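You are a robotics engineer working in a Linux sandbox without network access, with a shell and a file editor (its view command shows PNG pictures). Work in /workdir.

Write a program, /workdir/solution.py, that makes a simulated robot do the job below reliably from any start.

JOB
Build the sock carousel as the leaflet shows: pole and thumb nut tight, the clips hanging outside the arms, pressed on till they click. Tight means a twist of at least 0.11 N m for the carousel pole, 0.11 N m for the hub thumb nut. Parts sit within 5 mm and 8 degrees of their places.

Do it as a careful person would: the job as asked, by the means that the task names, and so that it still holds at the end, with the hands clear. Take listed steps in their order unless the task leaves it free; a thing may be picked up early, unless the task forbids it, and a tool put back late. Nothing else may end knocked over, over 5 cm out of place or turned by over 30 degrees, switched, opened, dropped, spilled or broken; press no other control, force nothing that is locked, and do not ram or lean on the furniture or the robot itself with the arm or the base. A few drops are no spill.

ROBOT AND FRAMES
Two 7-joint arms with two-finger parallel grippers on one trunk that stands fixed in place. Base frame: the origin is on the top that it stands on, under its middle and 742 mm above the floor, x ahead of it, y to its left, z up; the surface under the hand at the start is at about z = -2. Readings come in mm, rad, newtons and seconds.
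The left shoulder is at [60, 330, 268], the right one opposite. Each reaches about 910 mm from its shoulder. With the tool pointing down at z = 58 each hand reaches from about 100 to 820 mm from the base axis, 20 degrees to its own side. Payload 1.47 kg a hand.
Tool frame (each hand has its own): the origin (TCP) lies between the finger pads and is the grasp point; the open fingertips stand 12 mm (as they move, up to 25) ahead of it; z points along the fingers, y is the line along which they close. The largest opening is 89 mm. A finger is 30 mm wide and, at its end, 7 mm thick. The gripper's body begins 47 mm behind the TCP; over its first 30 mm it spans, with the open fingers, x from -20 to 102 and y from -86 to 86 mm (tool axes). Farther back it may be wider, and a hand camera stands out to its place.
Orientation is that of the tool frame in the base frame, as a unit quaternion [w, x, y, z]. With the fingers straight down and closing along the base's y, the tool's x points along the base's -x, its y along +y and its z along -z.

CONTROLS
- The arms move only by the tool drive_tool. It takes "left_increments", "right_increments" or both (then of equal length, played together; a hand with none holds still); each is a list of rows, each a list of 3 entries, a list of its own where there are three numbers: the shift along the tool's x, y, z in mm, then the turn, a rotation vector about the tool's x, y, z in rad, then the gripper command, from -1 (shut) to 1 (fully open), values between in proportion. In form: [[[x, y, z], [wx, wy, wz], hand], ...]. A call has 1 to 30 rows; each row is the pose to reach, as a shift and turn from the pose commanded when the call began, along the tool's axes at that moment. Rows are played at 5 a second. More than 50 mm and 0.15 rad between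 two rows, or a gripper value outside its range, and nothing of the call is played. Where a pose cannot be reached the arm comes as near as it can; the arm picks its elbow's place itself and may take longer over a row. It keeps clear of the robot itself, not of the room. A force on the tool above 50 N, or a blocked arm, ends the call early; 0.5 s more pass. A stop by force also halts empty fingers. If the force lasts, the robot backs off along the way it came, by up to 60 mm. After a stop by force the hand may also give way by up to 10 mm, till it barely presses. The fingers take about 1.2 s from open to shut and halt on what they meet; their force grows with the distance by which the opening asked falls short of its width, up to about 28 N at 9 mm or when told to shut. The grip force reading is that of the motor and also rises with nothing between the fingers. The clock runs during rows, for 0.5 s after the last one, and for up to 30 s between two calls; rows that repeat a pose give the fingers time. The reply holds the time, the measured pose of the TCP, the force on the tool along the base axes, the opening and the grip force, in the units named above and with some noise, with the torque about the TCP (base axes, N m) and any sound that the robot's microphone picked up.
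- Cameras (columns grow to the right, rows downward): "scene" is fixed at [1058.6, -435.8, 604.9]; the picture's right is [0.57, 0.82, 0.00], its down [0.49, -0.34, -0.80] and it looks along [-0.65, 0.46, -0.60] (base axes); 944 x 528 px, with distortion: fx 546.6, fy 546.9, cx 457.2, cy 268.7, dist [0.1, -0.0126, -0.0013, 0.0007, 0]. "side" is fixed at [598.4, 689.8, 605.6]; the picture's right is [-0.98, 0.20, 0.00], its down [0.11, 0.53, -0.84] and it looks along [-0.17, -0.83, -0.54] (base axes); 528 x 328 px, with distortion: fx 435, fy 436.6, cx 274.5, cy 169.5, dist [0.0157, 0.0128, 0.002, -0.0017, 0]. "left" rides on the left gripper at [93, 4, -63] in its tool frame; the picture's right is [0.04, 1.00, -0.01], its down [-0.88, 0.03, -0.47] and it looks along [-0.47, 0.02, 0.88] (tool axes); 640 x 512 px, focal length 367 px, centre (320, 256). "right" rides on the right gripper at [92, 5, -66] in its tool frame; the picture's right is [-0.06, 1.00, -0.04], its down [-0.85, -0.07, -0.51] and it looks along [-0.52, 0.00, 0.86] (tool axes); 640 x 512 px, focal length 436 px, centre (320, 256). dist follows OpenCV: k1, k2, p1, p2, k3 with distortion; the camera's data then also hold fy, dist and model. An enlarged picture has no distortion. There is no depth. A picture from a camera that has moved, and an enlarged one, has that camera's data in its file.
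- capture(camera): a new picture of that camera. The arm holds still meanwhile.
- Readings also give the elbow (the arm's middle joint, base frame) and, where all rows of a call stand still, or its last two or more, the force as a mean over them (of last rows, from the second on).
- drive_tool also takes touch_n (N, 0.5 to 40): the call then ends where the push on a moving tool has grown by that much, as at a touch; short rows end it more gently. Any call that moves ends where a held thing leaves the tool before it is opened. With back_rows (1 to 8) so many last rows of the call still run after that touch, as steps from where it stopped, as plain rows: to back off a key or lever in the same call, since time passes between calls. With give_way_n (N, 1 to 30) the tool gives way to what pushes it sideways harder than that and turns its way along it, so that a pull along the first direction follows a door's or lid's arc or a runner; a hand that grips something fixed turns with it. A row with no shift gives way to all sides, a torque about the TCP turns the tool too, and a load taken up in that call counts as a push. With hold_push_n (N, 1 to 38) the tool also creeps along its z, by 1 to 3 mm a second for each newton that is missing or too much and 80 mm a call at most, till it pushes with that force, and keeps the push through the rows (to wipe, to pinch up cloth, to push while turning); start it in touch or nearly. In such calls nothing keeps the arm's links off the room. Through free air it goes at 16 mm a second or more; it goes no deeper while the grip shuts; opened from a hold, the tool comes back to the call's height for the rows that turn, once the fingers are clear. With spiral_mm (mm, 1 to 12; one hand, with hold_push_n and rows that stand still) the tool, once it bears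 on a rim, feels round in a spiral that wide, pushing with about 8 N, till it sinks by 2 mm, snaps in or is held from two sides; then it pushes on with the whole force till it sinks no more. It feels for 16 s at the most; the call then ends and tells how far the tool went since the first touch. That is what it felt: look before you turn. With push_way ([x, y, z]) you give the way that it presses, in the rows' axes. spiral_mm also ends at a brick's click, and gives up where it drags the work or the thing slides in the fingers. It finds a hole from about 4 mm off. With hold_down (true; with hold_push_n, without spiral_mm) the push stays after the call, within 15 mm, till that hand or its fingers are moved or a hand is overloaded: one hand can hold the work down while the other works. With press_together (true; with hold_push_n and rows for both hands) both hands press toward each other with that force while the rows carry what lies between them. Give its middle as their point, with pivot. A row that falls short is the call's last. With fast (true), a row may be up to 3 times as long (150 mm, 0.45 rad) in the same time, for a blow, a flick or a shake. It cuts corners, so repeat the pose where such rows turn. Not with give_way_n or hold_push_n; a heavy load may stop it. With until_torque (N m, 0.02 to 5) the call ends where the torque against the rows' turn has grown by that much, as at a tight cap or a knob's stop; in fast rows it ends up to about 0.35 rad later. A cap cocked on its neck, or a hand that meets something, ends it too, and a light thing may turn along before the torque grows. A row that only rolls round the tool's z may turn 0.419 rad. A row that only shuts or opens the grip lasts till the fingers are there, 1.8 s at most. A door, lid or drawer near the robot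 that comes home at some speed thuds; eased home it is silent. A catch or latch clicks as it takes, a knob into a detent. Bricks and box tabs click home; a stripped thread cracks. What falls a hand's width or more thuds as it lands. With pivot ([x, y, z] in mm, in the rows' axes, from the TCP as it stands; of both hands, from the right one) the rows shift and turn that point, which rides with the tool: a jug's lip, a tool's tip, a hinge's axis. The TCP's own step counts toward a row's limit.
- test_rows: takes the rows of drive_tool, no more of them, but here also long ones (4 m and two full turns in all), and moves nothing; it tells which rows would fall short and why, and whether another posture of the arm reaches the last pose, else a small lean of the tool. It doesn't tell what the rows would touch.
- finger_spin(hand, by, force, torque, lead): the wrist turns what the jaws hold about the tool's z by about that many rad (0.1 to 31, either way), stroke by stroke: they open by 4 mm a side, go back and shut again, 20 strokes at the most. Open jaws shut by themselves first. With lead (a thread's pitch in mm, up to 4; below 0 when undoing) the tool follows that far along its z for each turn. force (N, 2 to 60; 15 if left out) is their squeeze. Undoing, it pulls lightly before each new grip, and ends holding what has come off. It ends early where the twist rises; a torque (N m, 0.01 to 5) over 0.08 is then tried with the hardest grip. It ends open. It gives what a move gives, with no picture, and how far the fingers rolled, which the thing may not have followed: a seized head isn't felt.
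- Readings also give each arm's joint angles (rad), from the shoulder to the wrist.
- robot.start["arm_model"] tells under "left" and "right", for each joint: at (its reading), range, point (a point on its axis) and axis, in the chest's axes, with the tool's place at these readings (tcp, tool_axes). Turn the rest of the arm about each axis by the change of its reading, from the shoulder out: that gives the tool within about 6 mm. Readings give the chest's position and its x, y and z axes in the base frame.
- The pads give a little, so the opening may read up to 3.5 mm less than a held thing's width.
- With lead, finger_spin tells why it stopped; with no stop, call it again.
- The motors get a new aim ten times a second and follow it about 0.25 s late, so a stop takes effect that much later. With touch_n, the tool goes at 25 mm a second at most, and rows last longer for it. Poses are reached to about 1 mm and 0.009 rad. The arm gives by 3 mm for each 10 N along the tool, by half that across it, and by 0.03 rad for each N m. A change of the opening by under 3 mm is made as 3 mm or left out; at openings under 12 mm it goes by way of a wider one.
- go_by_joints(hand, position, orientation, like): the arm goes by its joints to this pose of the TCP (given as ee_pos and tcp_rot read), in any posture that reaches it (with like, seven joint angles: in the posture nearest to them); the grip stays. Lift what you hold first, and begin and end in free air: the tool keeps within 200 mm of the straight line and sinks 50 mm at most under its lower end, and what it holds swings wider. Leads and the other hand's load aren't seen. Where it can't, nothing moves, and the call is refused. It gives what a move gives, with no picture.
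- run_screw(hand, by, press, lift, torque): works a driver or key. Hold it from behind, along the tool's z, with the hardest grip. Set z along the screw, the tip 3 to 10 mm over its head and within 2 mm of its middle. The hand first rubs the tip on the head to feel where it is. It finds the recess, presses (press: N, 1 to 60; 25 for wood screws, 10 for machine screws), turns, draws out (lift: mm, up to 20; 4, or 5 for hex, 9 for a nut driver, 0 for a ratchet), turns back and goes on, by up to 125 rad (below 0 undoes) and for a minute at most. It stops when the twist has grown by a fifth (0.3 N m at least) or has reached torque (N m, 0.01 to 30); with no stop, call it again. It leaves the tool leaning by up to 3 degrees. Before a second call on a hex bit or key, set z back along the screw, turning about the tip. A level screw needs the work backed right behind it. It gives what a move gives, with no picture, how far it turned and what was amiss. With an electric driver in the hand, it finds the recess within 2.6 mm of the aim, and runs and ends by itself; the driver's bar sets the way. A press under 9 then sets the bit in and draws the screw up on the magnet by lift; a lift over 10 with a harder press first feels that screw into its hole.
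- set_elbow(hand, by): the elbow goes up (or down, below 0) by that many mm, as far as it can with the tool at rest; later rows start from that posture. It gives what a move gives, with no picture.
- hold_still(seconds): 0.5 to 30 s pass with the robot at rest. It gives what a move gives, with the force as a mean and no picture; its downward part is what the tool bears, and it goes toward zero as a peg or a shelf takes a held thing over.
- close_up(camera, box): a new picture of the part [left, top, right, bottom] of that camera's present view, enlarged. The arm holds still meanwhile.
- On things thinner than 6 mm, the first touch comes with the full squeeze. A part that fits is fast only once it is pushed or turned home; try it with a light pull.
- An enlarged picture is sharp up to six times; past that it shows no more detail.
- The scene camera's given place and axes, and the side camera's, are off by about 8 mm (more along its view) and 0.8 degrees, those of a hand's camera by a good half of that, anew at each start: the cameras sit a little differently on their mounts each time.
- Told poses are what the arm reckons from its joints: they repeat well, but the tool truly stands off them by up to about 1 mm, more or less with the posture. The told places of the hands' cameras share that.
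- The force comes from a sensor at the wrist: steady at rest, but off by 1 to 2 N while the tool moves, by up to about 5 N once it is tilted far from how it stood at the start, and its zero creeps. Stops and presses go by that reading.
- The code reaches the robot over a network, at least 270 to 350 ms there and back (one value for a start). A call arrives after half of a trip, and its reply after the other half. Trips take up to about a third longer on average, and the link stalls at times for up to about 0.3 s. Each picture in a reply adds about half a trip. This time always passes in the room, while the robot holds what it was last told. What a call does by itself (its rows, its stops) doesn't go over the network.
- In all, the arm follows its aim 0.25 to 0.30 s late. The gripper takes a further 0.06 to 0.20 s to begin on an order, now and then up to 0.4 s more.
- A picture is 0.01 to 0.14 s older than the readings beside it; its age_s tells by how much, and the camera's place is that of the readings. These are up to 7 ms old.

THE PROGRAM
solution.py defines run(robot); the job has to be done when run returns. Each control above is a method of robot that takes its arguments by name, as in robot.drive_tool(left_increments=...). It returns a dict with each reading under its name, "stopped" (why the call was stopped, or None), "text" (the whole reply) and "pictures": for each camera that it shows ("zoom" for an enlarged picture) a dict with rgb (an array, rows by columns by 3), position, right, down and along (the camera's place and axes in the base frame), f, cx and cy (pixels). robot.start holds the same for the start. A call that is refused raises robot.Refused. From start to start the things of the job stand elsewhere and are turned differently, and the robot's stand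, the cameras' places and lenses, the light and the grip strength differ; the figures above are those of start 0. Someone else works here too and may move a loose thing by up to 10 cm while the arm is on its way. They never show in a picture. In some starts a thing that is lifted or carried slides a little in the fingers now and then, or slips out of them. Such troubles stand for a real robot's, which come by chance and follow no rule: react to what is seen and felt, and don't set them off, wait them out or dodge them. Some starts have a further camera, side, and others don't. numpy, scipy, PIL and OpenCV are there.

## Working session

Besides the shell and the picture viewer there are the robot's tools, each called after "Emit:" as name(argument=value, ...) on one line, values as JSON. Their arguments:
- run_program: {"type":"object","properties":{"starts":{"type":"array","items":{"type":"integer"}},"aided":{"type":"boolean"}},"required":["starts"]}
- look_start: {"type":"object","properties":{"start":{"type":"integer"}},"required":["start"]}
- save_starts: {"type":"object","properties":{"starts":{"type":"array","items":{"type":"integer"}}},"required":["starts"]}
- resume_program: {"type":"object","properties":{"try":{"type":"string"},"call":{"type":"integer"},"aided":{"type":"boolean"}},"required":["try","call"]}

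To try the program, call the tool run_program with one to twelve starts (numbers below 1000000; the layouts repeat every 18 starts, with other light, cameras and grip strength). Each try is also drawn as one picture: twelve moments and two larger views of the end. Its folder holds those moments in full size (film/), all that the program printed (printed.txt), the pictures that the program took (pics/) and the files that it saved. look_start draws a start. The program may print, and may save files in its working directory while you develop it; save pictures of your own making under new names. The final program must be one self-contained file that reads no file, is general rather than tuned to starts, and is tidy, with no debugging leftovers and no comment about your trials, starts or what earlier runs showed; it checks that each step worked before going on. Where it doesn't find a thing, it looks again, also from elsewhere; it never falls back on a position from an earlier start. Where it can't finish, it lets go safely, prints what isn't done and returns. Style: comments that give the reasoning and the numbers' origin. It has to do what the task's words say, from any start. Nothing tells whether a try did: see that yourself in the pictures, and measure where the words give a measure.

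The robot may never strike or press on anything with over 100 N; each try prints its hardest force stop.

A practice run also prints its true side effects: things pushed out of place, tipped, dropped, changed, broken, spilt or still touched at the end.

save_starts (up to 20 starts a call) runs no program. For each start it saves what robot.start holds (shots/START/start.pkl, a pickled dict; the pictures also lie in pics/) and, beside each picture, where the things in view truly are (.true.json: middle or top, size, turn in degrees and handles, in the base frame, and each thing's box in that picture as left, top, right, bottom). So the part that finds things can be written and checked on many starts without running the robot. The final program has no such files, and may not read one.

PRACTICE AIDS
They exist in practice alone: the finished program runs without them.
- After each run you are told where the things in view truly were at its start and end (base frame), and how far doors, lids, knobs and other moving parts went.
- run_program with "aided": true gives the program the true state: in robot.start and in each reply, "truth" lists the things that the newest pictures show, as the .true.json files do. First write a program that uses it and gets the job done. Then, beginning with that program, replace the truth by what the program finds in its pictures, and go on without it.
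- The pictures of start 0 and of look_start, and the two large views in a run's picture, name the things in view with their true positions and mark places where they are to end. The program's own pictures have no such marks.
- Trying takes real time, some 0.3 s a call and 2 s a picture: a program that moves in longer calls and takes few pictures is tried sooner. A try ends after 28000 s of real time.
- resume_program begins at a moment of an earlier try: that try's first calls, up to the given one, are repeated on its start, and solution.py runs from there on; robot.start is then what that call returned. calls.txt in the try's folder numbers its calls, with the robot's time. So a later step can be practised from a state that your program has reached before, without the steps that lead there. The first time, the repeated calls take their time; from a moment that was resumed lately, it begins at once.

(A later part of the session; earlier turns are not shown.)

```bash
cd /workdir && cat src/m_join.py src/n_build.py
```

```text
# --------------------------------------------------------------------------
# Putting a part on, and making it fast.
# --------------------------------------------------------------------------

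FIRM = 38.0         # N; push fits take up to about 35 N, and the robot stops itself at 50 N
TIGHT = 0.18        # N m; the job's 0.11 with a good margin, far from stripping a thread
ENOUGH = 0.115      # N m; and the nut's twist later passes through the pole's thread too

# Where to try for the way in, in steps of a joint's capture: along the hand camera's line of sight, which is
# the least sure, and across it. Each row follows a new look, since a miss may move the hub or the part.
TRIES = [[(0, 0)], [(0, 0), (1, 0), (-1, 0)], [(0, 0), (0, 1), (0, -1)], [(1, 1), (-1, -1), (1, -1), (-1, 1)],
         [(2, 0), (-2, 0), (3, 0), (-3, 0)], [(0, 2), (0, -2), (2, 1), (-2, -1), (2, -1), (-2, 1)]]


def clicked(hand):
    return "snap" in hand.heard or "click" in hand.heard


def yielding(hand, lean=0.0):
    """The shift that takes the sideways force off, or all but lean times the push. The base stands loose and
    tips at 3.5 N sideways at the hub's height, and the arm yields about 0.25 mm to a newton."""
    force = hand.force - hand.zero
    return shift(*0.25 * (force + lean * force[2])[:2])


def push(hand, floor, limit, arm=None):
    """Lowers the tool step by step until it bears with limit N, is down to the height floor, or something clicks.
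    arm is the pose of the carousel's arm if the push is on its end."""
    start = hand.T
    for _ in range(45):
        load, aside = (hand.force - hand.zero)[2], yielding(hand)
        note('    .', hand.T[2, 3] - floor, hand.force - hand.zero, (hand.T - start)[:3, 3] @ (np.eye(4) if arm is None else arm)[:3, :2])
        if load > limit or hand.T[2, 3] < floor or clicked(hand):
            return
        if arm is not None:
            # The pin lies 38 mm outside the base's rim and 225 mm over it: a push that leans in by 0.16 points
            # at the rim and can't tip the carousel. Sideways the arm swings in its socket, so keep it straight.
            astray = np.clip((hand.T - start)[:3, 3] @ arm[:3, 1], -1.5, 1.5)
            aside = shift(*-0.2 * astray * arm[:2, 1]) @ yielding(hand, -0.16 * arm[:3, 0])
        # Against something firm the push grows by 1.5 to 3 N for each millimetre.
        down = np.clip((limit - load) / 2 + 0.5, 1.2, 3)
        if hand.slide(shift(z=-down) @ aside @ hand.aim, bearing=True)["stopped"]:
            return


def ease(hand):
    """Takes the push off without leaving the spot."""
    hand.slide(hand.T, 5, bearing=True)


def seated_tool(hand):
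    """The tool's pose at which the held part is down on its seat."""
    return levelled(hand.load.parent.T @ hand.load.seat) @ inv(hand.hold)


def arrive(hand):
    """Brings the part high over a free seat. Tells whether it is held so that it can go on one."""
    scene, part = hand.scene, hand.load
    for _ in range(4):
        found = seat_stations(hand, part, [grasp_now(hand)])
        if not found:
            return False
        note('put', part.kind.name, found[0].cost, 'tool z', found[0].tool[:3, 2], 'q', found[0].q)
        part.parent, part.seat = free_seats(scene, part.kind)[0][found[0].target]
        approach(found[0], shift(z=JOINTS[part.kind.name].entry + HOVER) @ found[0].tool)
        line_up(hand)
        if apart(seated_tool(hand), found[0].tool)[0] < 6:
            return True
    raise Trouble(f"the {part.kind.name} and its seat don't keep still")


def feel_in(hand, tries):
    """Lines the part up close over its seat and lowers it. Where it lands on a rim, it is raised
    and tried a little aside. Tells whether it is in."""
    joint, scale = JOINTS[hand.load.kind.name], hand.scene.scale
    height = joint.entry * scale
    for _ in range(3):
        tool = seated_tool(hand)
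        hand.slide(shift(z=height + 6) @ tool, 10)
        line_up(hand)
        if apart(tool, seated_tool(hand))[0] < 2.5:
            break
        # The hub has spun or the part has slid, so the way to the seat may no longer be free.
        if apart(tool, seated_tool(hand))[0] > 10:
            hand.slide(shift(z=HOVER) @ hand.aim, 10)
            if not arrive(hand):
                raise Trouble(f"the {hand.load.kind.name} can no longer go on")
    tool = seated_tool(hand)
    axes = frame(tool[:3, 3], EZ, (tool @ (hand.mount - hand.hold))[:3, 3])[:3, :2] * joint.capture
    for offset in tries:
        for over in (3.5, 2):
            hand.slide(shift(*axes @ offset + (height + over) * EZ) @ tool)
        hand.tare()
        push(hand, tool[2, 3] + 0.5, joint.feel)
        height = hand.T[2, 3] - tool[2, 3]
        note('  try', offset, 'H', height, 'of', joint.entry * scale, hand.force - hand.zero, 'at', (hand.T - tool)[:3, 3] @ axes / joint.capture)
        if height < joint.inside * scale:
            return True
        ease(hand)
        hand.slide(shift(z=3) @ hand.aim)
    hand.slide(shift(z=joint.entry * scale + 3 - height) @ hand.aim, 10)
    return False


def put_on(hand):
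    """Carries the part to a free seat and sets it on; or passes it on, if it isn't held right for that."""
    part, name = hand.load, hand.load.kind.name
    check_hold(hand, [look_at_load(hand)])
    if not arrive(hand):
        return hand_over(hand, hand)
    if not any(feel_in(hand, tries) for tries in TRIES):
        hand.slide(shift(z=HOVER) @ hand.aim, 10)
        raise Trouble(f"the {name} does not find its way on")
    floor = seated_tool(hand)[2, 3]
    if name == "arm":
        # Half way in, the peg holds the arm; a harder push would swing it in the fingers.
        push(hand, floor + 7, 16)
    if name == "clip":
        # The arm's end gives by 5 mm under the full push.
        push(hand, floor - 8, FIRM - 3, part.parent.T)
    note('  on', name, 'H', hand.T[2, 3] - floor, hand.force - hand.zero, hand.heard)
    ease(hand)
    let_go(hand, "fast" if name in ("hub", "cover") or (name == "clip" and clicked(hand)) else "set")


def from_above(hand, part, T, width, play, rolls):
    """The stations for fingers that point straight down, with their tips at T."""
    grasps = [Grasp(shift(z=tip_reach(width)) @ turn(EX, np.pi) @ turn(EZ, roll * DEG), width, 0) for roll in rolls]
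    found = stations(hand, grasps, [T], hand.scene.solids(hand.scene.built()), LIFT, play)
    if not found:
        raise Trouble(f"the hand can't get over the {part.kind.name}")
    return found


def press_home(hand, part):
    """Presses an arm or a clip down with the shut fingers, over its peg or pin."""
    scale, seat = hand.scene.scale, levelled(part.parent.T @ part.seat)
    if part.kind.name == "arm":
        # 7 mm out from the peg, the 30 mm wide fingers still cover it and miss the spindle.
        station, arm = from_above(hand, part, seat @ shift(7, 0, 10 * scale), 0, 0, (0, 180))[0], None
    else:
        station, arm = from_above(hand, part, seat @ shift(z=13 * scale), 0, 0, (90, 270))[0], seat
    hand.jaws(0)
    approach(station, shift(z=LIFT) @ station.tool)
    for over in (12, 4):
        hand.slide(shift(z=np.clip((part.T - seat)[2, 3], 0, 16) + over) @ station.tool, 15)
    hand.tare()
    push(hand, station.tool[2, 3] - 8, FIRM, arm)
    note('  pressed', part.kind.name, 'H', hand.T[2, 3] - station.tool[2, 3], hand.force - hand.zero, hand.heard)
    firm = clicked(hand) or (hand.force - hand.zero)[2] > FIRM
    ease(hand)
    hand.slide(shift(z=LIFT) @ hand.aim, 15)
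    if not firm:
        raise Trouble(f"the fingers missed the {part.kind.name}")
    part.state = "fast"


def screw_tight(hand, part):
    """Takes the pole or the nut from above, runs it down its thread and tightens it."""
    measure_carousel(hand)
    scale, seat = hand.scene.scale, levelled(part.parent.T @ part.seat)
    # The pole is taken by the top 11 mm of its thick part, which keeps the spindle off the palm.
    width, tips = np.multiply((18, 158.5) if part.kind.name == "pole" else (30, 6), scale)
    found = from_above(hand, part, shift(z=(part.T - seat)[2, 3] + tips) @ seat, width, 24, range(0, 360, 30))
    # The wrist needs room to roll the way that tightens.
    forward = np.sign(hand.chain.axis[6] @ hand.chain.tool[:3, 2])
    station = min(found, key=lambda s: s.cost + abs(s.q[6] * forward + 0.8))
    hand.jaws(station.opening)
    approach(station, shift(z=LIFT + 30) @ station.tool)
    hand.slide(shift(z=15) @ station.tool, 10, touch_n=5)
    hand.slide(station.tool, 5, touch_n=5)
    tight = False
    # The nut takes seven turns of its 1.25 mm thread, and one call makes two and a half.
    for _ in range(7 if apart(hand.T, station.tool)[0] < 3 else 0):
        reply = hand.call("finger_spin", hand=hand.name, by=16, force=20, torque=0.08, lead=1.25)
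        note('  spin', reply["stopped"], reply.get('fingers rolled'), (hand.T - station.tool)[:3, 3], hand.q[6])
        hand.take_aim()
        hand.jaws(width + PLAY)
        if reply["stopped"]:
            hand.slide(pose(station.tool[:3, :3], hand.T[:3, 3]))
            tight = tighten(hand, width)
            if tight:
                break
    hand.slide(shift(z=LIFT + 30) @ hand.aim, 15)
    if not tight:
        raise Trouble(f"the {part.kind.name} does not come tight")
    part.state = "fast"


def tighten(hand, width):
    """Turns on in small steps until the twist, read at rest, is TIGHT, or else for as long as
    the fingers take to slip, as they do on the thin pole. Tells whether the twist was ENOUGH."""
    hand.still(3)
    hand.tare()
    idle, twists = hand.torque[2], []
    hand.jaws(0)
    # By its own weight the base holds little more than the twist that is asked, so press it down.
    push(hand, hand.T[2, 3] - 3, 8)
    for _ in range(18):
        hand.slide(yielding(hand) @ hand.aim @ turn(EZ, 0.07), bearing=True)
        twists.append(hand.torque[2] - idle)
        # Single readings scatter by 0.03 N m.
        twist = np.median(twists[-5:])
        if twist > TIGHT and len(twists) > 4:
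            break
    note('    twist', ' '.join('%.2f' % t for t in twists), hand.force - hand.zero)
    ease(hand)
    hand.jaws(width + PLAY)
    return twist > ENOUGH


# --------------------------------------------------------------------------
# The job.
# --------------------------------------------------------------------------

def advance(hand, name, setbacks):
    """Takes the next step toward one more fitted part of this kind, from however things stand."""
    scene = hand.scene
    if scene.having(name, "fast"):
        measure_carousel(hand)
    elif scene.having(name, "set"):
        (screw_tight if name in ("pole", "nut") else press_home)(hand, scene.having(name, "set")[0])
    elif hand.load is not None:
        put_on(hand)
    elif hand.other.load is not None:
        hand_over(hand.other, hand)
    elif scene.having(name, "loose") and (scene.sought == name or not scene.lacks(name)):
        pick_up(hand, name)
    else:
        search(hand, name, setbacks > 2)


def recover(hand):
    """After a setback: looks at the carousel again. A held part that keeps making trouble is laid down, to be taken anew."""
    for each in (hand, hand.other):
        if each.load is not None:
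            each.load.tries += 1
            if each.load.tries % 3 == 0:
                set_down(each)
    hand.other.rest()
    measure_carousel(hand)


def add_part(hand, name):
    """Fits one more part of this kind. A part takes about six steps; eight setbacks with one are the limit."""
    wanted, setbacks, upset = len(hand.scene.having(name, "fitted")) + 1, 0, False
    for _ in range(50):
        try:
            if upset:
                recover(hand)
            else:
                advance(hand, name, setbacks)
            upset = False
        except (Trouble, hand.robot.Refused) as trouble:
            print(f"Setback: {trouble}.")
            setbacks, upset = setbacks + 1, True
            if setbacks > 8:
                raise
        if len(hand.scene.having(name, "fitted")) >= wanted:
            return
    raise Trouble(f"the {name} gets no nearer to its place")


def build(hand):
    scene = hand.scene
    for attempt in range(3):
        try:
            hand = survey(hand)
            measure_carousel(hand)
            break
        except Trouble as trouble:
            print(f"Setback: {trouble}.")
            if attempt == 2:
                raise
    for name in JOINTS:
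        while len(scene.having(name, "fitted")) < scene.kinds[name].count:
            add_part(hand, name)
            note('== done', name, CLOCK())
    # Pressing on the arms' ends may have worked a thread loose, and a twist on the nut tries both.
    scene.having("nut")[0].state = "set"
    add_part(hand, "nut")


def run(robot):
    scene = Scene()
    right, left = Hand(robot, "right", scene), Hand(robot, "left", scene)
    right.other, left.other = left, right
    try:
        build(right)
        print("The carousel is built.")
    except (Trouble, robot.Refused) as trouble:
        counts = {name: scene.kinds[name].count - len(scene.having(name, "fitted")) for name in JOINTS}
        print(f"Not finished: {trouble}. Not fitted:", ", ".join(f"{n} x {name}" for name, n in counts.items() if n))
    for hand in (right, left):
        try:
            if hand.load is not None:
                set_down(hand)
            hand.rest()
        except (Trouble, robot.Refused) as trouble:
            print(f"The {hand.name} hand stays where it is: {trouble}.")
```

```bash
cd /workdir && cat src/h_hand.py src/c_kin.py
```

```text
# --------------------------------------------------------------------------
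# Moving a hand.
# --------------------------------------------------------------------------

class Trouble(Exception):
    """A step did not work out; the caller may look again and retry."""


class Hand:
    """One arm with its gripper and camera. load is the part that it holds, at hold in the tool frame."""

    def __init__(self, robot, name, scene):
        self.robot, self.name, self.scene, self.other = robot, name, scene, None
        start = robot.start
        self.chain = Chain(start["arm_model"][name], pose(np.array(start["chest axes"]).T, start["chest position"]))
        self.read(start)
        self.take_aim()
        first = View(start["pictures"][name])
        self.mount, self.fix, self.white = inv(self.T) @ first.told, np.eye(4), 1.0
        self.f, self.centre, self.size = first.f, first.centre, first.size
        self.grip, self.load, self.hold, self.calibrated = 1.0, None, None, False
        self.tare()
        self.random, self.known_balls, self.barred = np.random.default_rng(0), {}, []

    # ---- readings

    def read(self, reply):
        if self.name + "_ee_pos" in reply:
            w, x, y, z = reply[self.name + "_tcp_rot"]
            self.T = pose(Rotation.from_quat([x, y, z, w]).as_matrix(), reply[self.name + "_ee_pos"])
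            self.q, self.gap = np.array(reply[self.name + "_joint angles"]), reply[self.name + "_finger_gap"]
            self.force = np.array(reply[self.name + "_contact_force"])
            self.torque = np.array(reply[self.name + "_torque"])

    def call(self, control, **arguments):
        reply = getattr(self.robot, control)(**arguments)
        self.read(reply)
        self.other.read(reply)
        self.heard += str(reply.get("heard", ""))
        for hand in (self, self.other):
            # The thinnest part reads 6 mm or more between the pads.
            if hand.load is not None and hand.gap < 2:
                part = hand.release("loose")
                self.scene.strike_off(part)
                raise Trouble(f"the {part.kind.name} slipped out of the fingers")
        return reply

    def tare(self):
        """Forces and sounds count from now on."""
        self.zero, self.heard = self.force, ""

    def release(self, state):
        part, self.load = self.load, None
        part.T, part.state = self.T @ self.hold, state
        return part

    # ---- shape

    def solids(self, T=None, gap=None):
        gripper = finger_solids(self.gap if gap is None else gap) + palm_solids(self.mount @ self.fix)
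        return placed(gripper, self.T if T is None else T)

    def load_solids(self):
        return [] if self.load is None else placed(self.load.kind.solids, self.T @ self.hold)

    def balls(self, gap, fine=False):
        """The gripper as balls in the tool frame: few and large for travelling, or fine for grasping."""
        key = round(gap), fine
        if key not in self.known_balls:
            solids = self.solids(np.eye(4), key[0])
            if fine:
                tips = [box(31, (s * key[0] / 2, s * (key[0] / 2 + 7)), tip_reach(key[0]) - np.array([2, 0]))
                        for s in (-1, 1)]
                balls = [s.balls(12) for s in solids] + [s.balls(1, 5) for s in tips]
            else:
                balls = [Solid(s.T, np.maximum(s.half, 8) + 1).balls(22, 1.7) for s in solids]
            self.known_balls[key] = np.vstack(balls)
        return self.known_balls[key]

    def travel_balls(self):
        balls = self.balls(self.gap)
        return balls if self.load is None else np.vstack([balls, carried(self.load.kind.balls, [self.hold])[0]])

    def whole_body(self, q=None):
        q = self.q if q is None else q
        return np.concatenate([self.chain.balls(q) + BERTH, carried(self.travel_balls(), self.chain.tcp(q))], 1)

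    def clearance(self, Q, solids, tool=None, other=None, at_work=False):
        """The least room that each posture leaves to the solids, the fence, the other arm and the arm itself.
        A gripper that is at_work may be close to the solids."""
        Q = np.atleast_2d(Q)
        arm = self.chain.balls(Q)
        tool = carried(self.travel_balls() if tool is None else tool, self.chain.tcp(Q))
        joints = LINK_BALLS[:, 0]
        moving, outer = arm[:, joints >= 2], np.concatenate([arm[:, joints >= 6], tool], 1)
        other = self.other.whole_body() if other is None else other
        return np.min([room(moving, solids + self.scene.fence, 40),
                       room(tool, ([] if at_work else solids) + self.scene.fence, 40),
                       room_between(outer, arm[:, joints <= 3] + BERTH),
                       room_between(tool, arm[:, (joints == 4) | (joints == 5)]) + 10,
                       room_between(moving, other), room_between(tool, other)], 0)

    # ---- travelling by the joints

    def plan(self, goal, margin=18.0):
        """Postures that lead to the goal in straight joint moves, clear of everything; or None."""
        solids, tool, other = self.scene.solids(), self.travel_balls(), self.other.whole_body()
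        ends = np.array([self.q, goal])
        at_ends, end_places = self.clearance(ends, solids, tool, other), self.chain.tcp(ends)[:, :3, 3]

        def headway(a, b):
            """The share of the move from a to b that is free."""
            # The weights are about how far (mm) a radian of each joint moves the hand.
            count = int(np.abs(b - a) @ (650, 650, 450, 500, 280, 280, 110) / 30) + 3
            Q = np.linspace(a, b, count)
            for first in range(0, count, 12):
                some = Q[first:first + 12]
                # Near a cramped start or goal the room may be as small as it is there.
                away = norm(self.chain.tcp(some)[:, None, :3, 3] - end_places)
                short = self.clearance(some, solids, tool, other) < np.minimum(margin, (at_ends - 2 + 0.06 * away).min(1))
                if short.any():
                    return (first + short.argmax() - 1) / count
            return 1.0

        def straightened(path):
            kept = [0]
            while kept[-1] < len(path) - 1:
                later = range(len(path) - 1, kept[-1] + 1, -1)
                kept.append(next((k for k in later if headway(path[kept[-1]], path[k]) == 1), kept[-1] + 1))
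            return [path[k] for k in kept[1:]]

        if headway(*ends) == 1:
            return [goal]
        # Grow a tree from each end until they see each other: first by backing out and rising, then at random.
        trees = [[[q]] for q in ends]
        for attempt in range(400):
            side = attempt % 2
            branch = trees[side][-1 if attempt < 8 else -self.random.integers(min(len(trees[side]), 6) + 1)]
            q, good = branch[-1], True
            if attempt < 8 or attempt % 6 < 4:
                scatter = self.random.normal(0, attempt >= 8, 6)
                T = shift(*50 * scatter[:3] + 70 * EZ) @ self.chain.tcp(q)[0] @ pose(rot(0.15 * scatter[3:]), -30 * EZ)
                (q,), (good,) = self.chain.solve(T, [q])
            else:
                towards = self.rest_posture() if attempt % 4 < 2 else trees[1 - side][-1][-1]
                q = q + (towards - q) * self.random.uniform(0, 1, 7) + self.random.normal(0, 0.2, 7)
                q = np.clip(q, self.chain.lo + 0.15, self.chain.hi - 0.15)
            share = headway(branch[-1], q) if good and q[3] > 0.62 else 0
            if share < 0.3:
                continue
            q = q if share == 1 else branch[-1] + 0.8 * share * (q - branch[-1])
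            trees[side].append(branch + [q])
            for opposite in trees[1 - side][-1:] + sorted(trees[1 - side][:-1], key=lambda b: norm(b[-1] - q))[:1]:
                if headway(q, opposite[-1]) == 1:
                    path = branch + [q] + opposite[::-1]
                    return straightened(path[::-1] if side else path)
        return None

    def send(self, q):
        T = self.chain.tcp(q)[0]
        x, y, z, w = Rotation.from_matrix(T[:3, :3]).as_quat().tolist()
        reply = self.call("go_by_joints", hand=self.name, position=T[:3, 3].tolist(), orientation=[w, x, y, z], like=q.tolist())
        self.take_aim()
        return reply

    def joint_move(self, q, splits=3):
        """One straight joint move; in halves where the robot would refuse it whole."""
        start, places = self.q, self.chain.tcp(np.linspace(self.q, q, 9))[:, :3, 3]
        # The robot allows 200 mm off the straight line and 50 mm under the lower end.
        wide = norm(places - np.linspace(places[0], places[-1], 9)).max() > 160
        if not splits or not (wide or places[[0, -1], 2].min() - places[:, 2].min() > 35):
            try:
                if not self.send(q)["stopped"]:
                    return np.abs(self.q - q).max() < 0.8
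                self.send(start)
                raise Trouble("the arm was stopped on its way")
            except self.robot.Refused:
                if not splits:
                    return False
        return self.joint_move((self.q + q) / 2, splits - 1) and self.joint_move(q, splits - 1)

    def go(self, q):
        """Travels to the posture; tells whether it got there."""
        for margin in (18.0, 32.0):
            path = self.plan(q, margin)
            if path is None:
                return False
            if all(self.joint_move(step) for step in path):
                return True
        return False

    def effort(self, q):
        return self.chain.strain(q) + np.abs(q - self.q) @ (0.15, 0.15, 0.15, 0.15, 0.15, 0.15, 0.06)

    def reachable(self, poses):
        """(index, posture) for each way to stand at one of the tool poses, well over all that may lie about."""
        ways = [(k, q) for k, some in enumerate(self.chain.postures(poses)) for q in some if poses[k][0, 3] > 80]
        if ways:
            solids = self.scene.solids() + [box(4000, 4000, (-200, self.scene.table + 50))]
            ways = [way for way, free in zip(ways, self.clearance([q for _, q in ways], solids)) if free > 24]
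        return ways

    def rest_posture(self):
        """Folded up high and swung to its own side, out of the other arm's way and of the cameras'."""
        return np.array([-0.45, -0.45, 0.0, 1.85, 0.0, 1.7, np.clip(self.q[6], -2.6, 2.6)])

    def rest(self):
        return np.abs(self.q - self.rest_posture())[:6].max() < 0.3 or self.go(self.rest_posture())

    # ---- straight moves and the grip

    def drive(self, rows, **options):
        return self.call("drive_tool", **{self.name + "_increments": rows}, **options)

    def still(self, count=1):
        return self.drive([[[0, 0, 0], [0, 0, 0], self.grip]] * count)

    def take_aim(self):
        self.aim, self.aims_seen = self.T, 1

    def slide(self, T, step=30.0, bearing=False, **options):
        """Commands the tool straight to T, step mm a row. With bearing it presses on something,
        so that it is bound to stand off the commanded pose."""
        distance, angle = apart(self.aim, T)
        count = int(np.clip(np.ceil(max(distance / step, angle / 0.13)), 1, 30))
        D = inv(self.aim) @ T
        reply = self.drive([[(D[:3, 3] * k / count).tolist(), (rotvec(D[:3, :3]) * k / count).tolist(), self.grip]
                            for k in range(1, count + 1)], **options)
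        if reply["stopped"] or (not bearing and apart(T, self.T)[0] > 2.5):
            self.take_aim()
        elif bearing:
            self.aim = T
        else:
            # Each move ends a few tenths off at random, so the commanded pose is averaged and not chased.
            self.aims_seen = min(self.aims_seen + 1, 5)
            self.aim = between(T, self.T, 1 / self.aims_seen)
        return reply

    def jaws(self, gap):
        self.grip = float(np.clip(2 * gap / FULL_GAP - 1, -1, 1))
        return self.still()

    # ---- the camera

    def view(self, picture):
        # The last two solids are the camera itself.
        return View(picture, self.fix, self.white, self.solids()[:-2] + self.other.solids())

    def snap(self, point=None, radius=None):
        """A picture; with a point and a radius, enlarged to show just that ball."""
        if point is not None:
            p = apply(inv(self.T @ self.mount @ self.fix), point)
            scale = self.f / max(p[2], 30.0)
            area = zoom_box(p[:2] * scale + self.centre, radius * scale * norm(p) / max(p[2], 30.0), self.size)
            if area:
                return self.view(self.robot.close_up(camera=self.name, box=area)["pictures"]["zoom"])
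        return self.view(self.robot.capture(camera=self.name)["pictures"][self.name])

    def viewing_poses(self, point, way, distance, rolls=8):
        """Tool poses that put the camera that far from the point along way. The point comes
        a little above the picture's middle, since the fingers fill its lower part."""
        camera = frame(point + way * distance, -way, EY)
        return [camera @ turn(EZ, roll) @ turn(EX, -0.1) @ inv(self.mount @ self.fix)
                for roll in np.arange(rolls) * 2 * np.pi / rolls]

    def look_round(self, point, distance, count, elevation=65, radius=None, without=(), roll=False):
        """Up to count pictures of the point from well spread directions; with roll, the camera
        is also held another way up for each. Nothing but the parts without may be in the way."""
        ways = [heading(a * DEG, e * DEG) for e in (elevation, elevation - 18) for a in range(0, 360, 30)] + [EZ]
        solids = [s for s in self.scene.solids(without) + self.other.solids() if s.distance(point) > 20]
        ways = [way for way in ways if not hidden(point[None] + 40 * way, point + distance * way, solids, 5)[0]]
        poses = [T for way in ways for T in self.viewing_poses(point, way, distance)]
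        options, views = self.reachable(poses) if poses else [], []

        def worth(option):
            camera = poses[option[0]] @ self.mount
            way = unit(camera[:3, 3] - point)
            spread = min([norm((way - unit(view.eye - point))[:2]) for view in views] + [0.65])
            rolled = min([norm(camera[:3, 0] - view.T[:3, 0]) for view in views] + [1.2])
            return 6 * spread + 3 * roll * rolled - 4 * abs(np.arcsin(way[2]) - elevation * DEG) - self.effort(option[1])

        for _ in range(count + 3):
            if options and len(views) < count:
                _, q = options.pop(int(np.argmax([worth(option) for option in options])))
                if self.go(q):
                    views.append(self.snap(None if radius is None else point, radius))
                    views[-1].blockers += self.load_solids()
        return views


class Watcher:
    """A fixed camera. It sees the work from another side than the hand's own camera, which can't judge distances."""

    def __init__(self, robot, name):
        self.robot, self.name, self.whole = robot, name, View(robot.start["pictures"][name])
        self.white = grey_point([self.whole])

    def snap(self, point, radius, hand):
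        """A picture enlarged to show that ball; unlike the whole one it has no distortion."""
        whole, blockers = self.whole, []
        for each in (hand, hand.other):
            blockers += each.solids() + [rod(2 * ball[3], (-20, 20)).placed(frame(ball[:3], whole.eye - ball[:3], EZ))
                                         for ball in each.chain.balls(each.q)[0]]
        area = zoom_box(whole.project(point), min(radius * whole.px_per_mm(point), 0.44 * whole.size.min()), whole.size)
        view = View(self.robot.close_up(camera=self.name, box=area)["pictures"]["zoom"], None, self.white, blockers)
        view.T = whole.T
        return view


def zoom_box(pixel, radius, size):
    """The part of a picture round a pixel for close_up, or None where there is little to gain."""
    half = size / size.min() * max(radius, size.min() / 12)
    if half[0] > 0.45 * size[0]:
        return None
    pixel = np.clip(pixel, half, size - half)
    return [int(round(v)) for v in (*(pixel - half), *(pixel + half))]


# --------------------------------------------------------------------------
# The robot's own shape and kinematics.
# --------------------------------------------------------------------------

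FULL_GAP = 89.0

# Balls round the links of an arm that stands straight up (all joints zero),
# from its shoulder: (joints before it, x, y, z, radius), sized from pictures.
LINK_BALLS = np.array([
    (0, 0, 0, -260, 50), (0, 0, 0, -215, 50), (0, 0, 0, -170, 50), (0, 0, 0, -125, 50),
    (1, 0, 0, -70, 54), (1, 0, 20, 0, 52), (1, 0, -45, 0, 54),
    (2, 0, -40, 65, 52), (2, 0, -15, 125, 54),
    (3, 0, 0, 185, 49), (3, 25, -15, 240, 54), (3, 52, -45, 293, 52), (4, 52, 25, 293, 48),
    (4, 15, 20, 350, 50), (4, -25, 5, 405, 50),
    (5, -25, 0, 460, 44), (5, -25, 0, 515, 44), (5, -25, 35, 575, 40), (5, -25, 45, 635, 42),
    (6, -30, -15, 635, 44), (6, -101, 0, 610, 44), (6, -101, 0, 665, 44), (7, -101, 0, 720, 43)], float)


# The robot itself stops a hand about 30 mm short of any link, so for each other the links count as thicker.
BERTH = np.array([0, 0, 0, 21.0])


def tip_reach(gap):
    """How far the fingertips stand ahead of the TCP. The fingers swing on 55 mm
    links: 12 mm when open, and the full 25 mm at an opening of 18 mm."""
    return np.sqrt(55.0 ** 2 - (gap / 2 - 9.0) ** 2) - 29.9


def finger_solids(gap):
    tip, y = tip_reach(gap), gap / 2
    solids = []
    for side in (-1, 1):
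        solids += [box(31, (side * y, side * (y + 7)), (tip - 40, tip), 1.5),
                   box(15, (side * (y + 6), side * (y + 12)), (tip - 40, tip - 8)),
                   box(31, (side * (y + 1), side * (y + 22)), (tip - 56, tip - 38)),
                   box(31, (side * (y + 10), side * (y + 36)), (tip - 72, tip - 46)),
                   box(16, (side * 20, side * (54 + 0.36 * gap)), (-92, tip - 60))]
    return solids


def palm_solids(camera):
    """The gripper's body and, round the given place of its lens, the camera with its bracket."""
    return [box(52, 100, (-80, -47)), box(72, 98, (-135, -75)), box((-55, -30), 33, (-119, -80)),
            box(28, 28, (-28, 2)).placed(camera), box((10, 68), 12, (-28, -14)).placed(camera @ turn(EZ, np.pi / 2))]


class Chain:
    """One arm's kinematics, from the joint axes that the robot tells at the start."""

    def __init__(self, model, chest):
        self.lo, self.hi = np.array(model["range"]).T
        self.point, self.axis = apply(chest, model["point"]), unit(np.array(model["axis"]) @ chest[:3, :3].T)
        x, _, z = np.array(model["tool_axes"])
        self.tool = chest @ frame(model["tcp"], z, x)
        # Refer everything to the posture with all joints at zero.
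        G = self.links(-np.array([model["at"]]))[0]
        self.point = np.array([apply(G[i], self.point[i]) for i in range(7)])
        self.axis = np.array([G[i, :3, :3] @ self.axis[i] for i in range(7)])
        self.tool = G[7] @ self.tool
        self.shoulder = self.point[0]

    def links(self, Q):
        """For postures (m, 7): how the stand and each of the seven links are displaced, (m, 8, 4, 4)."""
        K = np.cross(np.eye(3)[None], self.axis[:, None])
        R = np.eye(3) + np.sin(Q)[..., None, None] * K + (1 - np.cos(Q))[..., None, None] * (K @ K)
        G = np.tile(np.eye(4), (len(Q), 8, 1, 1))
        G[:, 1:, :3, :3] = R
        G[:, 1:, :3, 3] = self.point - (R @ self.point[..., None])[..., 0]
        for i in range(2, 8):
            G[:, i] = G[:, i - 1] @ G[:, i]
        return G

    def tcp(self, Q):
        return self.links(np.atleast_2d(Q))[:, 7] @ self.tool

    def to_wrist(self, tools):
        """From the shoulder to the wrist, which lies 247 mm behind the TCP."""
        return tools[..., :3, 3] - 247 * tools[..., :3, 2] - self.shoulder

    def balls(self, Q):
        G = self.links(np.atleast_2d(Q))[:, LINK_BALLS[:, 0].astype(int)]
        out = np.empty(G.shape[:2] + (4,))
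        out[..., :3] = (G[..., :3, :3] @ (LINK_BALLS[:, 1:4] + self.shoulder)[..., None])[..., 0] + G[..., :3, 3]
        out[..., 3] = LINK_BALLS[:, 4]
        return out

    def solve(self, goals, Q, relax=0.0, steps=24, margin=0.1):
        """Damped least squares from the postures Q to the tool poses. With relax, the spare freedom
        draws the elbow up. Returns the postures and which of them reach, off the joints' stops."""
        Q = np.array(Q, float)
        for step in range(steps):
            G = self.links(Q)
            T = G[:, 7] @ self.tool
            # A length of 300 mm counts like one radian.
            error = np.hstack([(goals[..., :3, 3] - T[:, :3, 3]) / 300,
                               rotvec(goals[..., :3, :3] @ T[:, :3, :3].transpose(0, 2, 1))])
            if step == steps - 1 or (not relax and np.abs(error).max() < 2e-4):
                break
            axes = (G[:, :7, :3, :3] @ self.axis[..., None])[..., 0]
            points = (G[:, :7, :3, :3] @ self.point[..., None])[..., 0] + G[:, :7, :3, 3]
            Jt = np.concatenate([np.cross(axes, T[:, None, :3, 3] - points) / 300, axes], 2)
            J = Jt.transpose(0, 2, 1)
            wish = np.zeros_like(Q)
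            if relax and step < steps - 6:
                wish = relax * (np.clip(Q, self.lo + 0.45, self.hi - 0.45) - Q) * 3
                wish[:, 2] -= relax * Q[:, 2]
            rest = error[..., None] - J @ wish[..., None]
            move = wish + (Jt @ np.linalg.solve(J @ Jt + 4e-4 * np.eye(6), rest))[..., 0]
            Q += move / np.maximum(np.abs(move).max(1, keepdims=True) / 0.6, 1)
            if relax:
                Q[:, ::2] = wrap(Q[:, ::2])
            Q[:, 1::2] = np.clip(Q[:, 1::2], self.lo[1::2], self.hi[1::2])
            # The elbow is straight at 0.4 rad; stay on the bent side of that.
            Q[:, 3] = np.maximum(Q[:, 3], 0.62)
        inside = ((Q > self.lo + margin) & (Q < self.hi - margin)).all(1)
        return Q, inside & (np.abs(error).max(1) < 2e-3)

    def postures(self, goals):
        """For each of the tool poses: the postures that reach it, the most comfortable first."""
        goals = np.asarray(goals)
        seeds = np.array([(0, 0, 0, 1.7, 0, 1.3, 0), (0, 0, 0, 1.7, 1.5, 1.3, 0), (0, 0, 0, 1.7, -1.5, 1.3, 0),
                          (0, 0, 0, 1.7, 0, -0.8, 0), (0.9, 0, -0.9, 1.9, 0, 1.3, 0), (-0.9, 0, 0.9, 1.9, 0, 1.3, 0)])
        wrist = self.to_wrist(goals)
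        Q = np.tile(seeds, (len(goals), 1, 1))
        Q[..., 0] += (np.arctan2(wrist[:, 1], wrist[:, 0]) * self.axis[0, 2])[:, None]
        Q, goal = Q.reshape(-1, 7), np.repeat(goals, len(seeds), 0)
        roll = self.tcp(Q)[:, :3, :3].transpose(0, 2, 1) @ goal[:, :3, :3]
        Q[:, 6] = np.arctan2(roll[:, 1, 0] - roll[:, 0, 1], roll[:, 0, 0] + roll[:, 1, 1]) * self.axis[6, 2]
        Q, good = self.solve(goal, Q, relax=0.15)
        found = []
        for some, ok in zip(Q.reshape(len(goals), -1, 7), good.reshape(len(goals), -1)):
            distinct = []
            for q in sorted(some[ok], key=self.strain):
                if all(np.abs(q - other).max() > 0.25 for other in distinct):
                    distinct.append(q)
            found.append(distinct)
        return found

    def strain(self, q):
        """How poor a posture is: near a stop, elbow swung out, elbow or wrist nearly straight."""
        near_stop = np.maximum(0.5 - np.minimum(q - self.lo, self.hi - q), 0)
        return (8 * (near_stop ** 2).sum() + 0.3 * q[2] ** 2 + 0.05 * q[4] ** 2
                + 4 * max(1.0 - q[3], 0) ** 2 + 4 * max(0.45 - abs(q[5]), 0) ** 2)
```

```bash
cd /workdir && cat src/j_survey.py src/g_scene.py
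```

```text
# --------------------------------------------------------------------------
# The survey: the board, the camera's true place, and every part.
# --------------------------------------------------------------------------

def nearest_views(views, point, count=4):
    """The views that show the point largest."""
    showing = [view for view in views if view.shows(point + 15 * np.array([EX, EY, -EX, -EY]), border=5).all()]
    return sorted(showing, key=lambda view: norm(view.eye - point) / view.f)[:count]


def mean_likeness(views, colour, points):
    values = [colour(view.sample(view.project(points)[None]))[0][view.shows(points)] for view in views]
    return np.concatenate(values + [[0]]).mean()


def overview(hand):
    """Looks over the whole table from high up, and finds the board and the leaflet roughly."""
    scene, side, views = hand.scene, np.sign(hand.chain.shoulder[1]), []
    hand.other.rest()
    for x, y in ((450, 550), (700, 330), (480, 300), (280, 220), (280, -130), (480, 0), (700, 0)):
        views += hand.look_round(np.array([x, side * y, 0.0]), 580, 1, 78)
    if not views:
        raise Trouble("the hand can't look over the table")
    hand.white = grey_point(views)
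    for view in views:
        view.white = hand.white
    score, board = (spots(views, wooden, (690, 252), [8], (450, 0), (650, 800), 1, 8, 1) + [(0, None)])[0]
    if score < 0.4:
        raise Trouble("the board is not to be seen")
    # The clips' rail tells the board's ends apart.
    half = np.array(list(itertools.product(range(80, 350, 6), range(-130, 130, 6), [50])))
    board = max(board, board @ turn(EZ, np.pi), key=lambda T: mean_likeness(views, teal, apply(T, half)))
    scene.board = board @ shift(-4, -19)
    scene.leaflet = find_leaflet(views, scene.board @ shift(z=-10), 6)
    scene.furniture = [box((-430, 430), (-150, 220), (0, 75)).placed(scene.board)]
    return views


def find_leaflet(views, beside, within):
    """The leaflet stands somewhere behind the board and faces it."""
    shape = Shape([leaflet_solid()], 10)
    guesses = [beside @ shift(x, y) @ turn(EZ, angle * DEG)
               for x in range(-120, 151, 45) for y in (190, 230, 270) for angle in range(-36, 25, 12)]
    return best_fit(views, shape, guesses, 30, within, sigma=(50, 50, 5, 1e-3, 1e-3, 0.2))[1]


def unburied(shape, T, solids):
    """The pose T, raised by up to 12 mm if that frees the shape from the solids: a spot's level is no surer."""
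    return next((shift(z=z) @ T for z in (0, 4, 8, 12) if overlap(shape, shift(z=z) @ T, solids) < 3), T)


def right_way_up(kind, views, T, within, others):
    """The support and the pose of a part that is at T but may be turned over or end for end."""
    return best_fit(views, kind.shape, [T @ flip for flip in kind.flips], 2.5, within, others)


def recognise(kind, views, table, around, radius, most, within, others=()):
    """What may be parts of this kind within the radius: (support, pose), the likeliest first."""
    found, colour = [], kind.shape.colour
    for size, heights, poses in kind.lies:
        levels = np.add.outer(table, heights).ravel()
        for score, spot in spots(views, colour, size, levels, around, radius, most, 2.0, min(len(views), 2)):
            near = nearest_views(views, spot[:3, 3], 6)
            face = apply(spot, np.outer(np.linspace(-0.4, 0.4, 9) * size[0], EX))
            if score > 0.3 and mean_likeness(near, colour, face) > 0.25:
                guesses = [unburied(kind.shape, spot @ T, others) for T in poses]
                sure, T = best_fit(near, kind.shape, guesses, 3.5 + min(size) / 12, within, others)
                if score > 0.55 and sure < kind.proof + 0.1:
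                    # A fit that reaches far may be drawn to a neighbour's edges.
                    sure, T = max((sure, T), best_fit(near, kind.shape, guesses, 2, within, others), key=lambda result: result[0])
                if 0.3 < sure < 0.7:
                    sure, T = right_way_up(kind, near, T, within, others)
                found.append((sure + 0.3 * score, len(found), sure, T))
    return [entry[2:] for entry in sorted(found, reverse=True)]


def colour_guesses(shape, views, point):
    """The poses near the point, turned any way at all, that put most of the shape on its colour.
    The best of many random ones are bettered by ever smaller random steps."""
    random, points = np.random.default_rng(0), shape.core[::len(shape.core) // 40] - shape.middle

    def cover(R, at):
        places = points @ R.reshape(-1, 3, 3).transpose(0, 2, 1) + at.reshape(-1, 1, 3)
        return sum(shape.colour(view.sample(view.project(places), 1)).mean(1) for view in views).reshape(at.shape[:-1])

    R, at = Rotation.random(4000, 0).as_matrix(), point + random.normal(0, shape.size / 6, (4000, 3))
    best = np.argsort(cover(R, at))[-40:]
    for spread in np.geomspace(0.6, 0.04, 8):
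        steps = random.normal(0, spread, (2, 40, 60, 3)) * np.linspace(0, 1, 60)[:, None] ** 0.5
        R = Rotation.from_rotvec(steps[0].reshape(-1, 3)).as_matrix().reshape(40, 60, 3, 3) @ R[best][:, None]
        at = at[best][:, None] + steps[1] * shape.size / 5
        best = np.arange(40), cover(R, at).argmax(1)
    R, at = R[best], at[best]
    return [pose(R[k], at[k]) @ shift(*-shape.middle) for k in np.argsort(cover(R, at))[-8:]]


def recognise_leaning(scene, kind, views, level, around, radius):
    """Like recognise, for a part that has fallen and leans on something at any angle."""
    shape, found, others = kind.shape, [], scene.solids()
    points = [T[:3, 3] for _, T in spots(views, shape.colour, [min(kind.lies[0].size)], level + np.arange(12, 50, 12), around, radius, 40)]
    points = [point for point in points if all(s.distance(point) > 10 for part in scene.having(kind.name) for s in part.solids())]
    for point in points[:8]:
        near = nearest_views(views, point, 6)
        if mean_likeness(near, shape.colour, point[None]) > 0.4:
            _, T = best_fit(near, shape, colour_guesses(shape, near, point), 3.5, 0.5, others)
            found.append(right_way_up(kind, near, T, 0.5, others))
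    return sorted(found, key=lambda result: -result[0])


def seen_alone(kind, view, point):
    """How sure one picture is of such a part near the point, and its pose there. Before
    the camera is calibrated the pictures disagree, and depths are off by centimetres."""
    return (recognise(kind, [view], (-40, -20, 0, 20), point, 55, 2, 0.6) + [(0, None)])[0]


def orange_discs(scene, views):
    """Where the hub and the cover lie, the one that is more like the hub first."""
    def vote(point):
        return np.median([seen_alone(scene.kinds["hub"], view, point)[0] for view in nearest_views(views, point)] or [0])

    discs = spots(views, orange, [54], [10, 20, 30], scene.board[:3, 3], 450, 3, 3)
    return sorted((T[:3, 3] for _, T in discs), key=vote, reverse=True)[:2]


def calibrate(hand, views, point):
    """Finds the camera's true place and the kit's scale from pictures of the hub, which has the
    crispest edges. Near and far pictures tell the scale from a shift along the camera's axis.
    Tells whether the hub was at the point."""
    scene, kind = hand.scene, hand.scene.kinds["hub"]
    top = 2 * kind.shape.middle
    close = hand.look_round(point, 220, 4, 70, 55, roll=True)
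    close += hand.look_round(point, 320, 8 - len(close), 50, 55, roll=True)
    alone = [(sure, view, T) for view in close for sure, T in [seen_alone(kind, view, point)] if sure > 0.6]
    note('alone', len(close), [a[0] for a in alone])
    if len(alone) < 4:
        return False
    # The camera is told to about 5 mm and half a degree.
    doubt = np.array([5, 5, 5, 0.01, 0.01, 0.01])

    def misses(x):
        """How far each picture's line of sight to the hub passes the point x[6:], with the camera moved by x[:6]."""
        return np.concatenate([0.3 * x[:6] / doubt] + [
            250 * (unit(apply(inv(view.T) @ T, top)) - unit(apply(inv(nudged(view.T, x[:6])), x[6:])))
            for _, view, T in alone])

    def moved(x):
        return nudged(T, x[6:12]) @ np.diag([1 + x[12]] * 3 + [1])

    def term(view):
        return view, kind.shape, lambda x: view.T @ inv(nudged(view.T, x[:6])) @ moved(x), ()

    def move_cameras(x):
        for view in views + close:
            view.T = nudged(view.T, x[:6])

    x = least_squares(misses, np.append(np.zeros(6), point), loss="soft_l1", x_scale=np.append(doubt, [5] * 3)).x
    T = pose(max(alone, key=lambda entry: entry[0])[2][:3, :3], x[6:]) @ shift(*-top)
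    move_cameras(x)
    for some, first in ((close, 3), (close + nearest_views(views, point, 6), 0.8)):
        x = align([term(view) for view in some], [*doubt, 5, 5, 5, 0.1, 0.1, 0.1, 0.04], narrowing(first, 0.25) + [0.25])
        T = moved(x)
        move_cameras(x)
    fix = inv(close[0].told) @ close[0].T
    note('cal', len(close), support(close, kind.shape, T, 0.3), fix[:3, 3], 'pole', 223 * scene.scale * norm(T[:3, 0]))
    if support(close, kind.shape, T, 0.3) < 0.55:
        for view in views:
            view.T = view.told @ hand.fix
        return False
    hand.fix, hand.calibrated, scene.scale = fix, True, scene.scale * norm(T[:3, 0])
    scene.kinds = make_kinds(scene.scale)
    scene.parts = [Part(scene.kinds["hub"], frame(T[:3, 3], T[:3, 2], T[:3, 0]))]
    return True


def find_base(scene, views):
    kind = scene.kinds["base"]
    for _, spot in spots(views, grey, kind.lies[0].size, [5, 15, 25], scene.board[:3, 3], 220, 2, 4, 1):
        T = fit(views, kind.shape, spot @ shift(z=-7), 15, 0.5, (15, 15, 15, FIXED, FIXED, FIXED))
        note('base', support(views, kind.shape, T), T[:3, 3])
        if support(views, kind.shape, T) > kind.proof:
            return T
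    raise Trouble("the base is not to be seen")


def measure_fixtures(hand, views):
    """Fits the base, the board and the leaflet. The base gives the board's height best."""
    scene = hand.scene
    base, board = find_base(scene, views), Shape([s.scaled(scene.scale) for s in board_solids()], 4)
    guesses = [pose(scene.board[:3, :3], (*T[:2, 3], base[2, 3])) @ turn(EZ, angle * DEG)
               for T in (base, scene.board) for angle in range(-6, 7, 2)]
    sure, scene.board = best_fit(views, board, guesses, 12, 0.7, sigma=(20, 20, FIXED, FIXED, FIXED, 0.1))
    if sure < 0.4:
        raise Trouble("the board is not as it should be")
    scene.leaflet = fit(views, Shape([leaflet_solid()], 10), scene.leaflet, 20, 1.5, (20, 20, 10, 0.03, FIXED, 0.1))
    scene.table = scene.board[2, 3] - 10.5
    # The leaflet has a flat foot behind it, and each of the robot's arms stands on a plate.
    scene.furniture = placed(board.solids, scene.board) + placed([leaflet_solid(), box(423, (0, 150), (0, 3))], scene.leaflet)
    scene.furniture += [box(130, 130, (-30, 0)).placed(shift(*arm.chain.shoulder[:2])) for arm in (hand, hand.other)]
    # A higher bench with things on it stands beyond the end of the board where the arms lie.
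    scene.fence.append(box((-2000, -650), (-600, 250), (-200, 330)).placed(scene.board))
    scene.parts.append(Part(scene.kinds["base"], base, "fitted"))


def vacant(scene, kind, T, without=()):
    """Whether a part at T would be another one than those that are known."""
    return all(norm(part.middle - apply(T, kind.shape.middle)) > 9 for part in scene.parts if part not in without)


def find_parts(scene, views, around, radius, level, doubt=0.0):
    """Adds the missing parts that the views show within the radius, lying on or a little over the level.
    The kinds come in such an order that a place is taken before a likeness could claim it.
    doubt raises the bar, for views that may well not show the part at all."""
    def admit(kind, found, bar):
        for sure, T in found:
            if (scene.lacks(kind.name) and sure > bar and vacant(scene, kind, T)
                    and overlap(kind.shape, T, scene.solids()) < 3 and not adopt(scene, kind, T)):
                scene.parts.append(Part(kind, T))
                note('found', kind.name, sure, scene.parts[-1].middle, T[2, 2])

    for kind in scene.kinds.values():
        if scene.lacks(kind.name):
            admit(kind, recognise(kind, views, level, around, radius, 2 * kind.count + 3, 0.5, scene.solids()), kind.proof + doubt)
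    for kind in scene.kinds.values():
        if scene.lacks(kind.name):
            admit(kind, recognise_leaning(scene, kind, views, level, around, radius), kind.proof + 0.1)


def tour(hand, stops=((-300, -40), (-300, 130), (330, 30), (150, 40), (-60, 40)), distance=350, elevation=68):
    """Three pictures of each of the stops, given as places on the board; by default they cover it and its margins."""
    points = apply(hand.scene.board, [(x, y, 10) for x, y in stops])
    return [view for point in points if point[0] > 60 for view in hand.look_round(point, distance, 3, elevation)]


def place_watcher(watcher, hand):
    """Finds a fixed camera's true place from the board and the parts. Tells whether that worked."""
    scene, (base,) = hand.scene, hand.scene.having("base")
    view, pivot = watcher.snap(base.middle, 280, hand), shift(*base.middle)
    # Its told place and direction put things up to 40 mm off, so begin with the base alone.
    guesses = [shift(x, y) @ base.T for x, y in itertools.product(range(-50, 51, 25), repeat=2)]
    _, T = best_fit([view], base.kind.shape, guesses, 15, 1.0, sigma=(20, 20, *[FIXED] * 4))
    view.T = shift(*(base.T - T)[:3, 3]) @ view.T
    things = [(part.kind.shape, part.T, scene.solids([part])) for part in scene.parts]
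    things.append((Shape([s.scaled(scene.scale) for s in board_solids()], 4), scene.board, ()))
    x = align([(view, shape, lambda x, T=T: nudged(pivot, x) @ inv(pivot) @ T, others) for shape, T, others in things],
              (10, 10, 10, 0.015, 0.015, 0.015), narrowing(12, 0.6))
    watcher.whole.T = view.T = pivot @ inv(nudged(pivot, x)) @ view.T
    met, total = np.sum([edge_counts([view], shape, T, 0.8, others) for shape, T, others in things], 0)
    note('watcher', watcher.name, met / total, int(total), (view.T - view.told)[:3, 3], apart(view.T, view.told)[1] / DEG, LOOK([view], base.kind, base.T))
    return met / total > 0.45


def survey(hand):
    """Finds everything, and returns the hand that is nearer to the board: it does the building."""
    scene = hand.scene
    views = overview(hand)
    if norm(hand.other.chain.shoulder - scene.board[:3, 3]) < norm(hand.chain.shoulder - scene.board[:3, 3]) - 50:
        hand = hand.other
        views = overview(hand)
    views += tour(hand)
    if not any(calibrate(hand, views, point) for point in orange_discs(scene, views)):
        raise Trouble("the hub can't be made out")
    measure_fixtures(hand, views)
    find_parts(scene, views, scene.board[:3, 3], 500, scene.table)
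    hand.rest()
    watchers = [Watcher(hand.robot, name) for name in ("scene", "side") if name in hand.robot.start["pictures"]]
    # Enlarged six times, a camera should give two pixels to the millimetre.
    scene.watchers = [each for each in watchers if each.whole.px_per_mm(scene.board[:3, 3]) > 0.33 and place_watcher(each, hand)]
    return hand


# --------------------------------------------------------------------------
# What stands where.
# --------------------------------------------------------------------------

def board_solids():
    """The work board and what is built on it, with x toward the clips and z = 0 on its top:
    the board, the arms' two rails (one with room for pegs), the clips' rail, and the pole's two rests."""
    rest = [box(8, 40, (0, 8)), box(8, (9.5, 15.5), (0, 18.5)), box(8, (-15.5, -9.5), (0, 18.5))]
    rails = [box(x, (-95, 135), (0, 18)) for x in ((-312, -305), (-297, -290), (-223.5, -213.5))]
    return [box(720, (-110, 150), (-10, 0)), *rails, box((107, 344), (-49, -33), (0, 46)),
            *placed(rest, shift(149, 110)), *placed(rest, shift(257, 110))]


def leaflet_solid():
    """The leaflet's plate, from the middle of its lower edge, leaning toward +y."""
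    return box(423, (0, 303), (-1.5, 0)).placed(turn(EX, 60 * DEG))


class Scene:
    """All that is known of the table. Until it has been seen, all under the leaflet's height is shunned."""

    def __init__(self):
        self.scale, self.kinds, self.parts = 0.97, make_kinds(0.97), []
        self.table, self.board, self.leaflet = 10.0, None, None
        self.last_seen, self.sought = None, None
        self.furniture, self.watchers = [box((170, 2000), 4000, (0, 280))], []
        # The fence shuts off the room behind the robot, which no picture shows, and its post, which leans back.
        self.fence = [box((-2000, -90), 4000, (-200, 300)), box((-2000, -300), 4000, 4000), box((-2000, 0), 160, 4000)]

    def solids(self, without=()):
        """The table, the robot's post, the furniture, and the parts that no hand holds."""
        return [box(4000, 4000, (self.table - 200, self.table)), rod(120, (-50, 1200)), *self.furniture,
                *(s for part in self.parts if part.state != "held" and part not in without for s in part.solids())]

    def built(self):
        return [part for part in self.parts if part.state not in ("loose", "held")]

    def having(self, name, *states):
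        return [part for part in self.parts if part.kind.name == name and (not states or part.state in states)]

    def lacks(self, name):
        return self.kinds[name].count - len(self.having(name))

    def strike_off(self, part):
        self.parts.remove(part)
        self.last_seen, self.sought = part.middle, None
```

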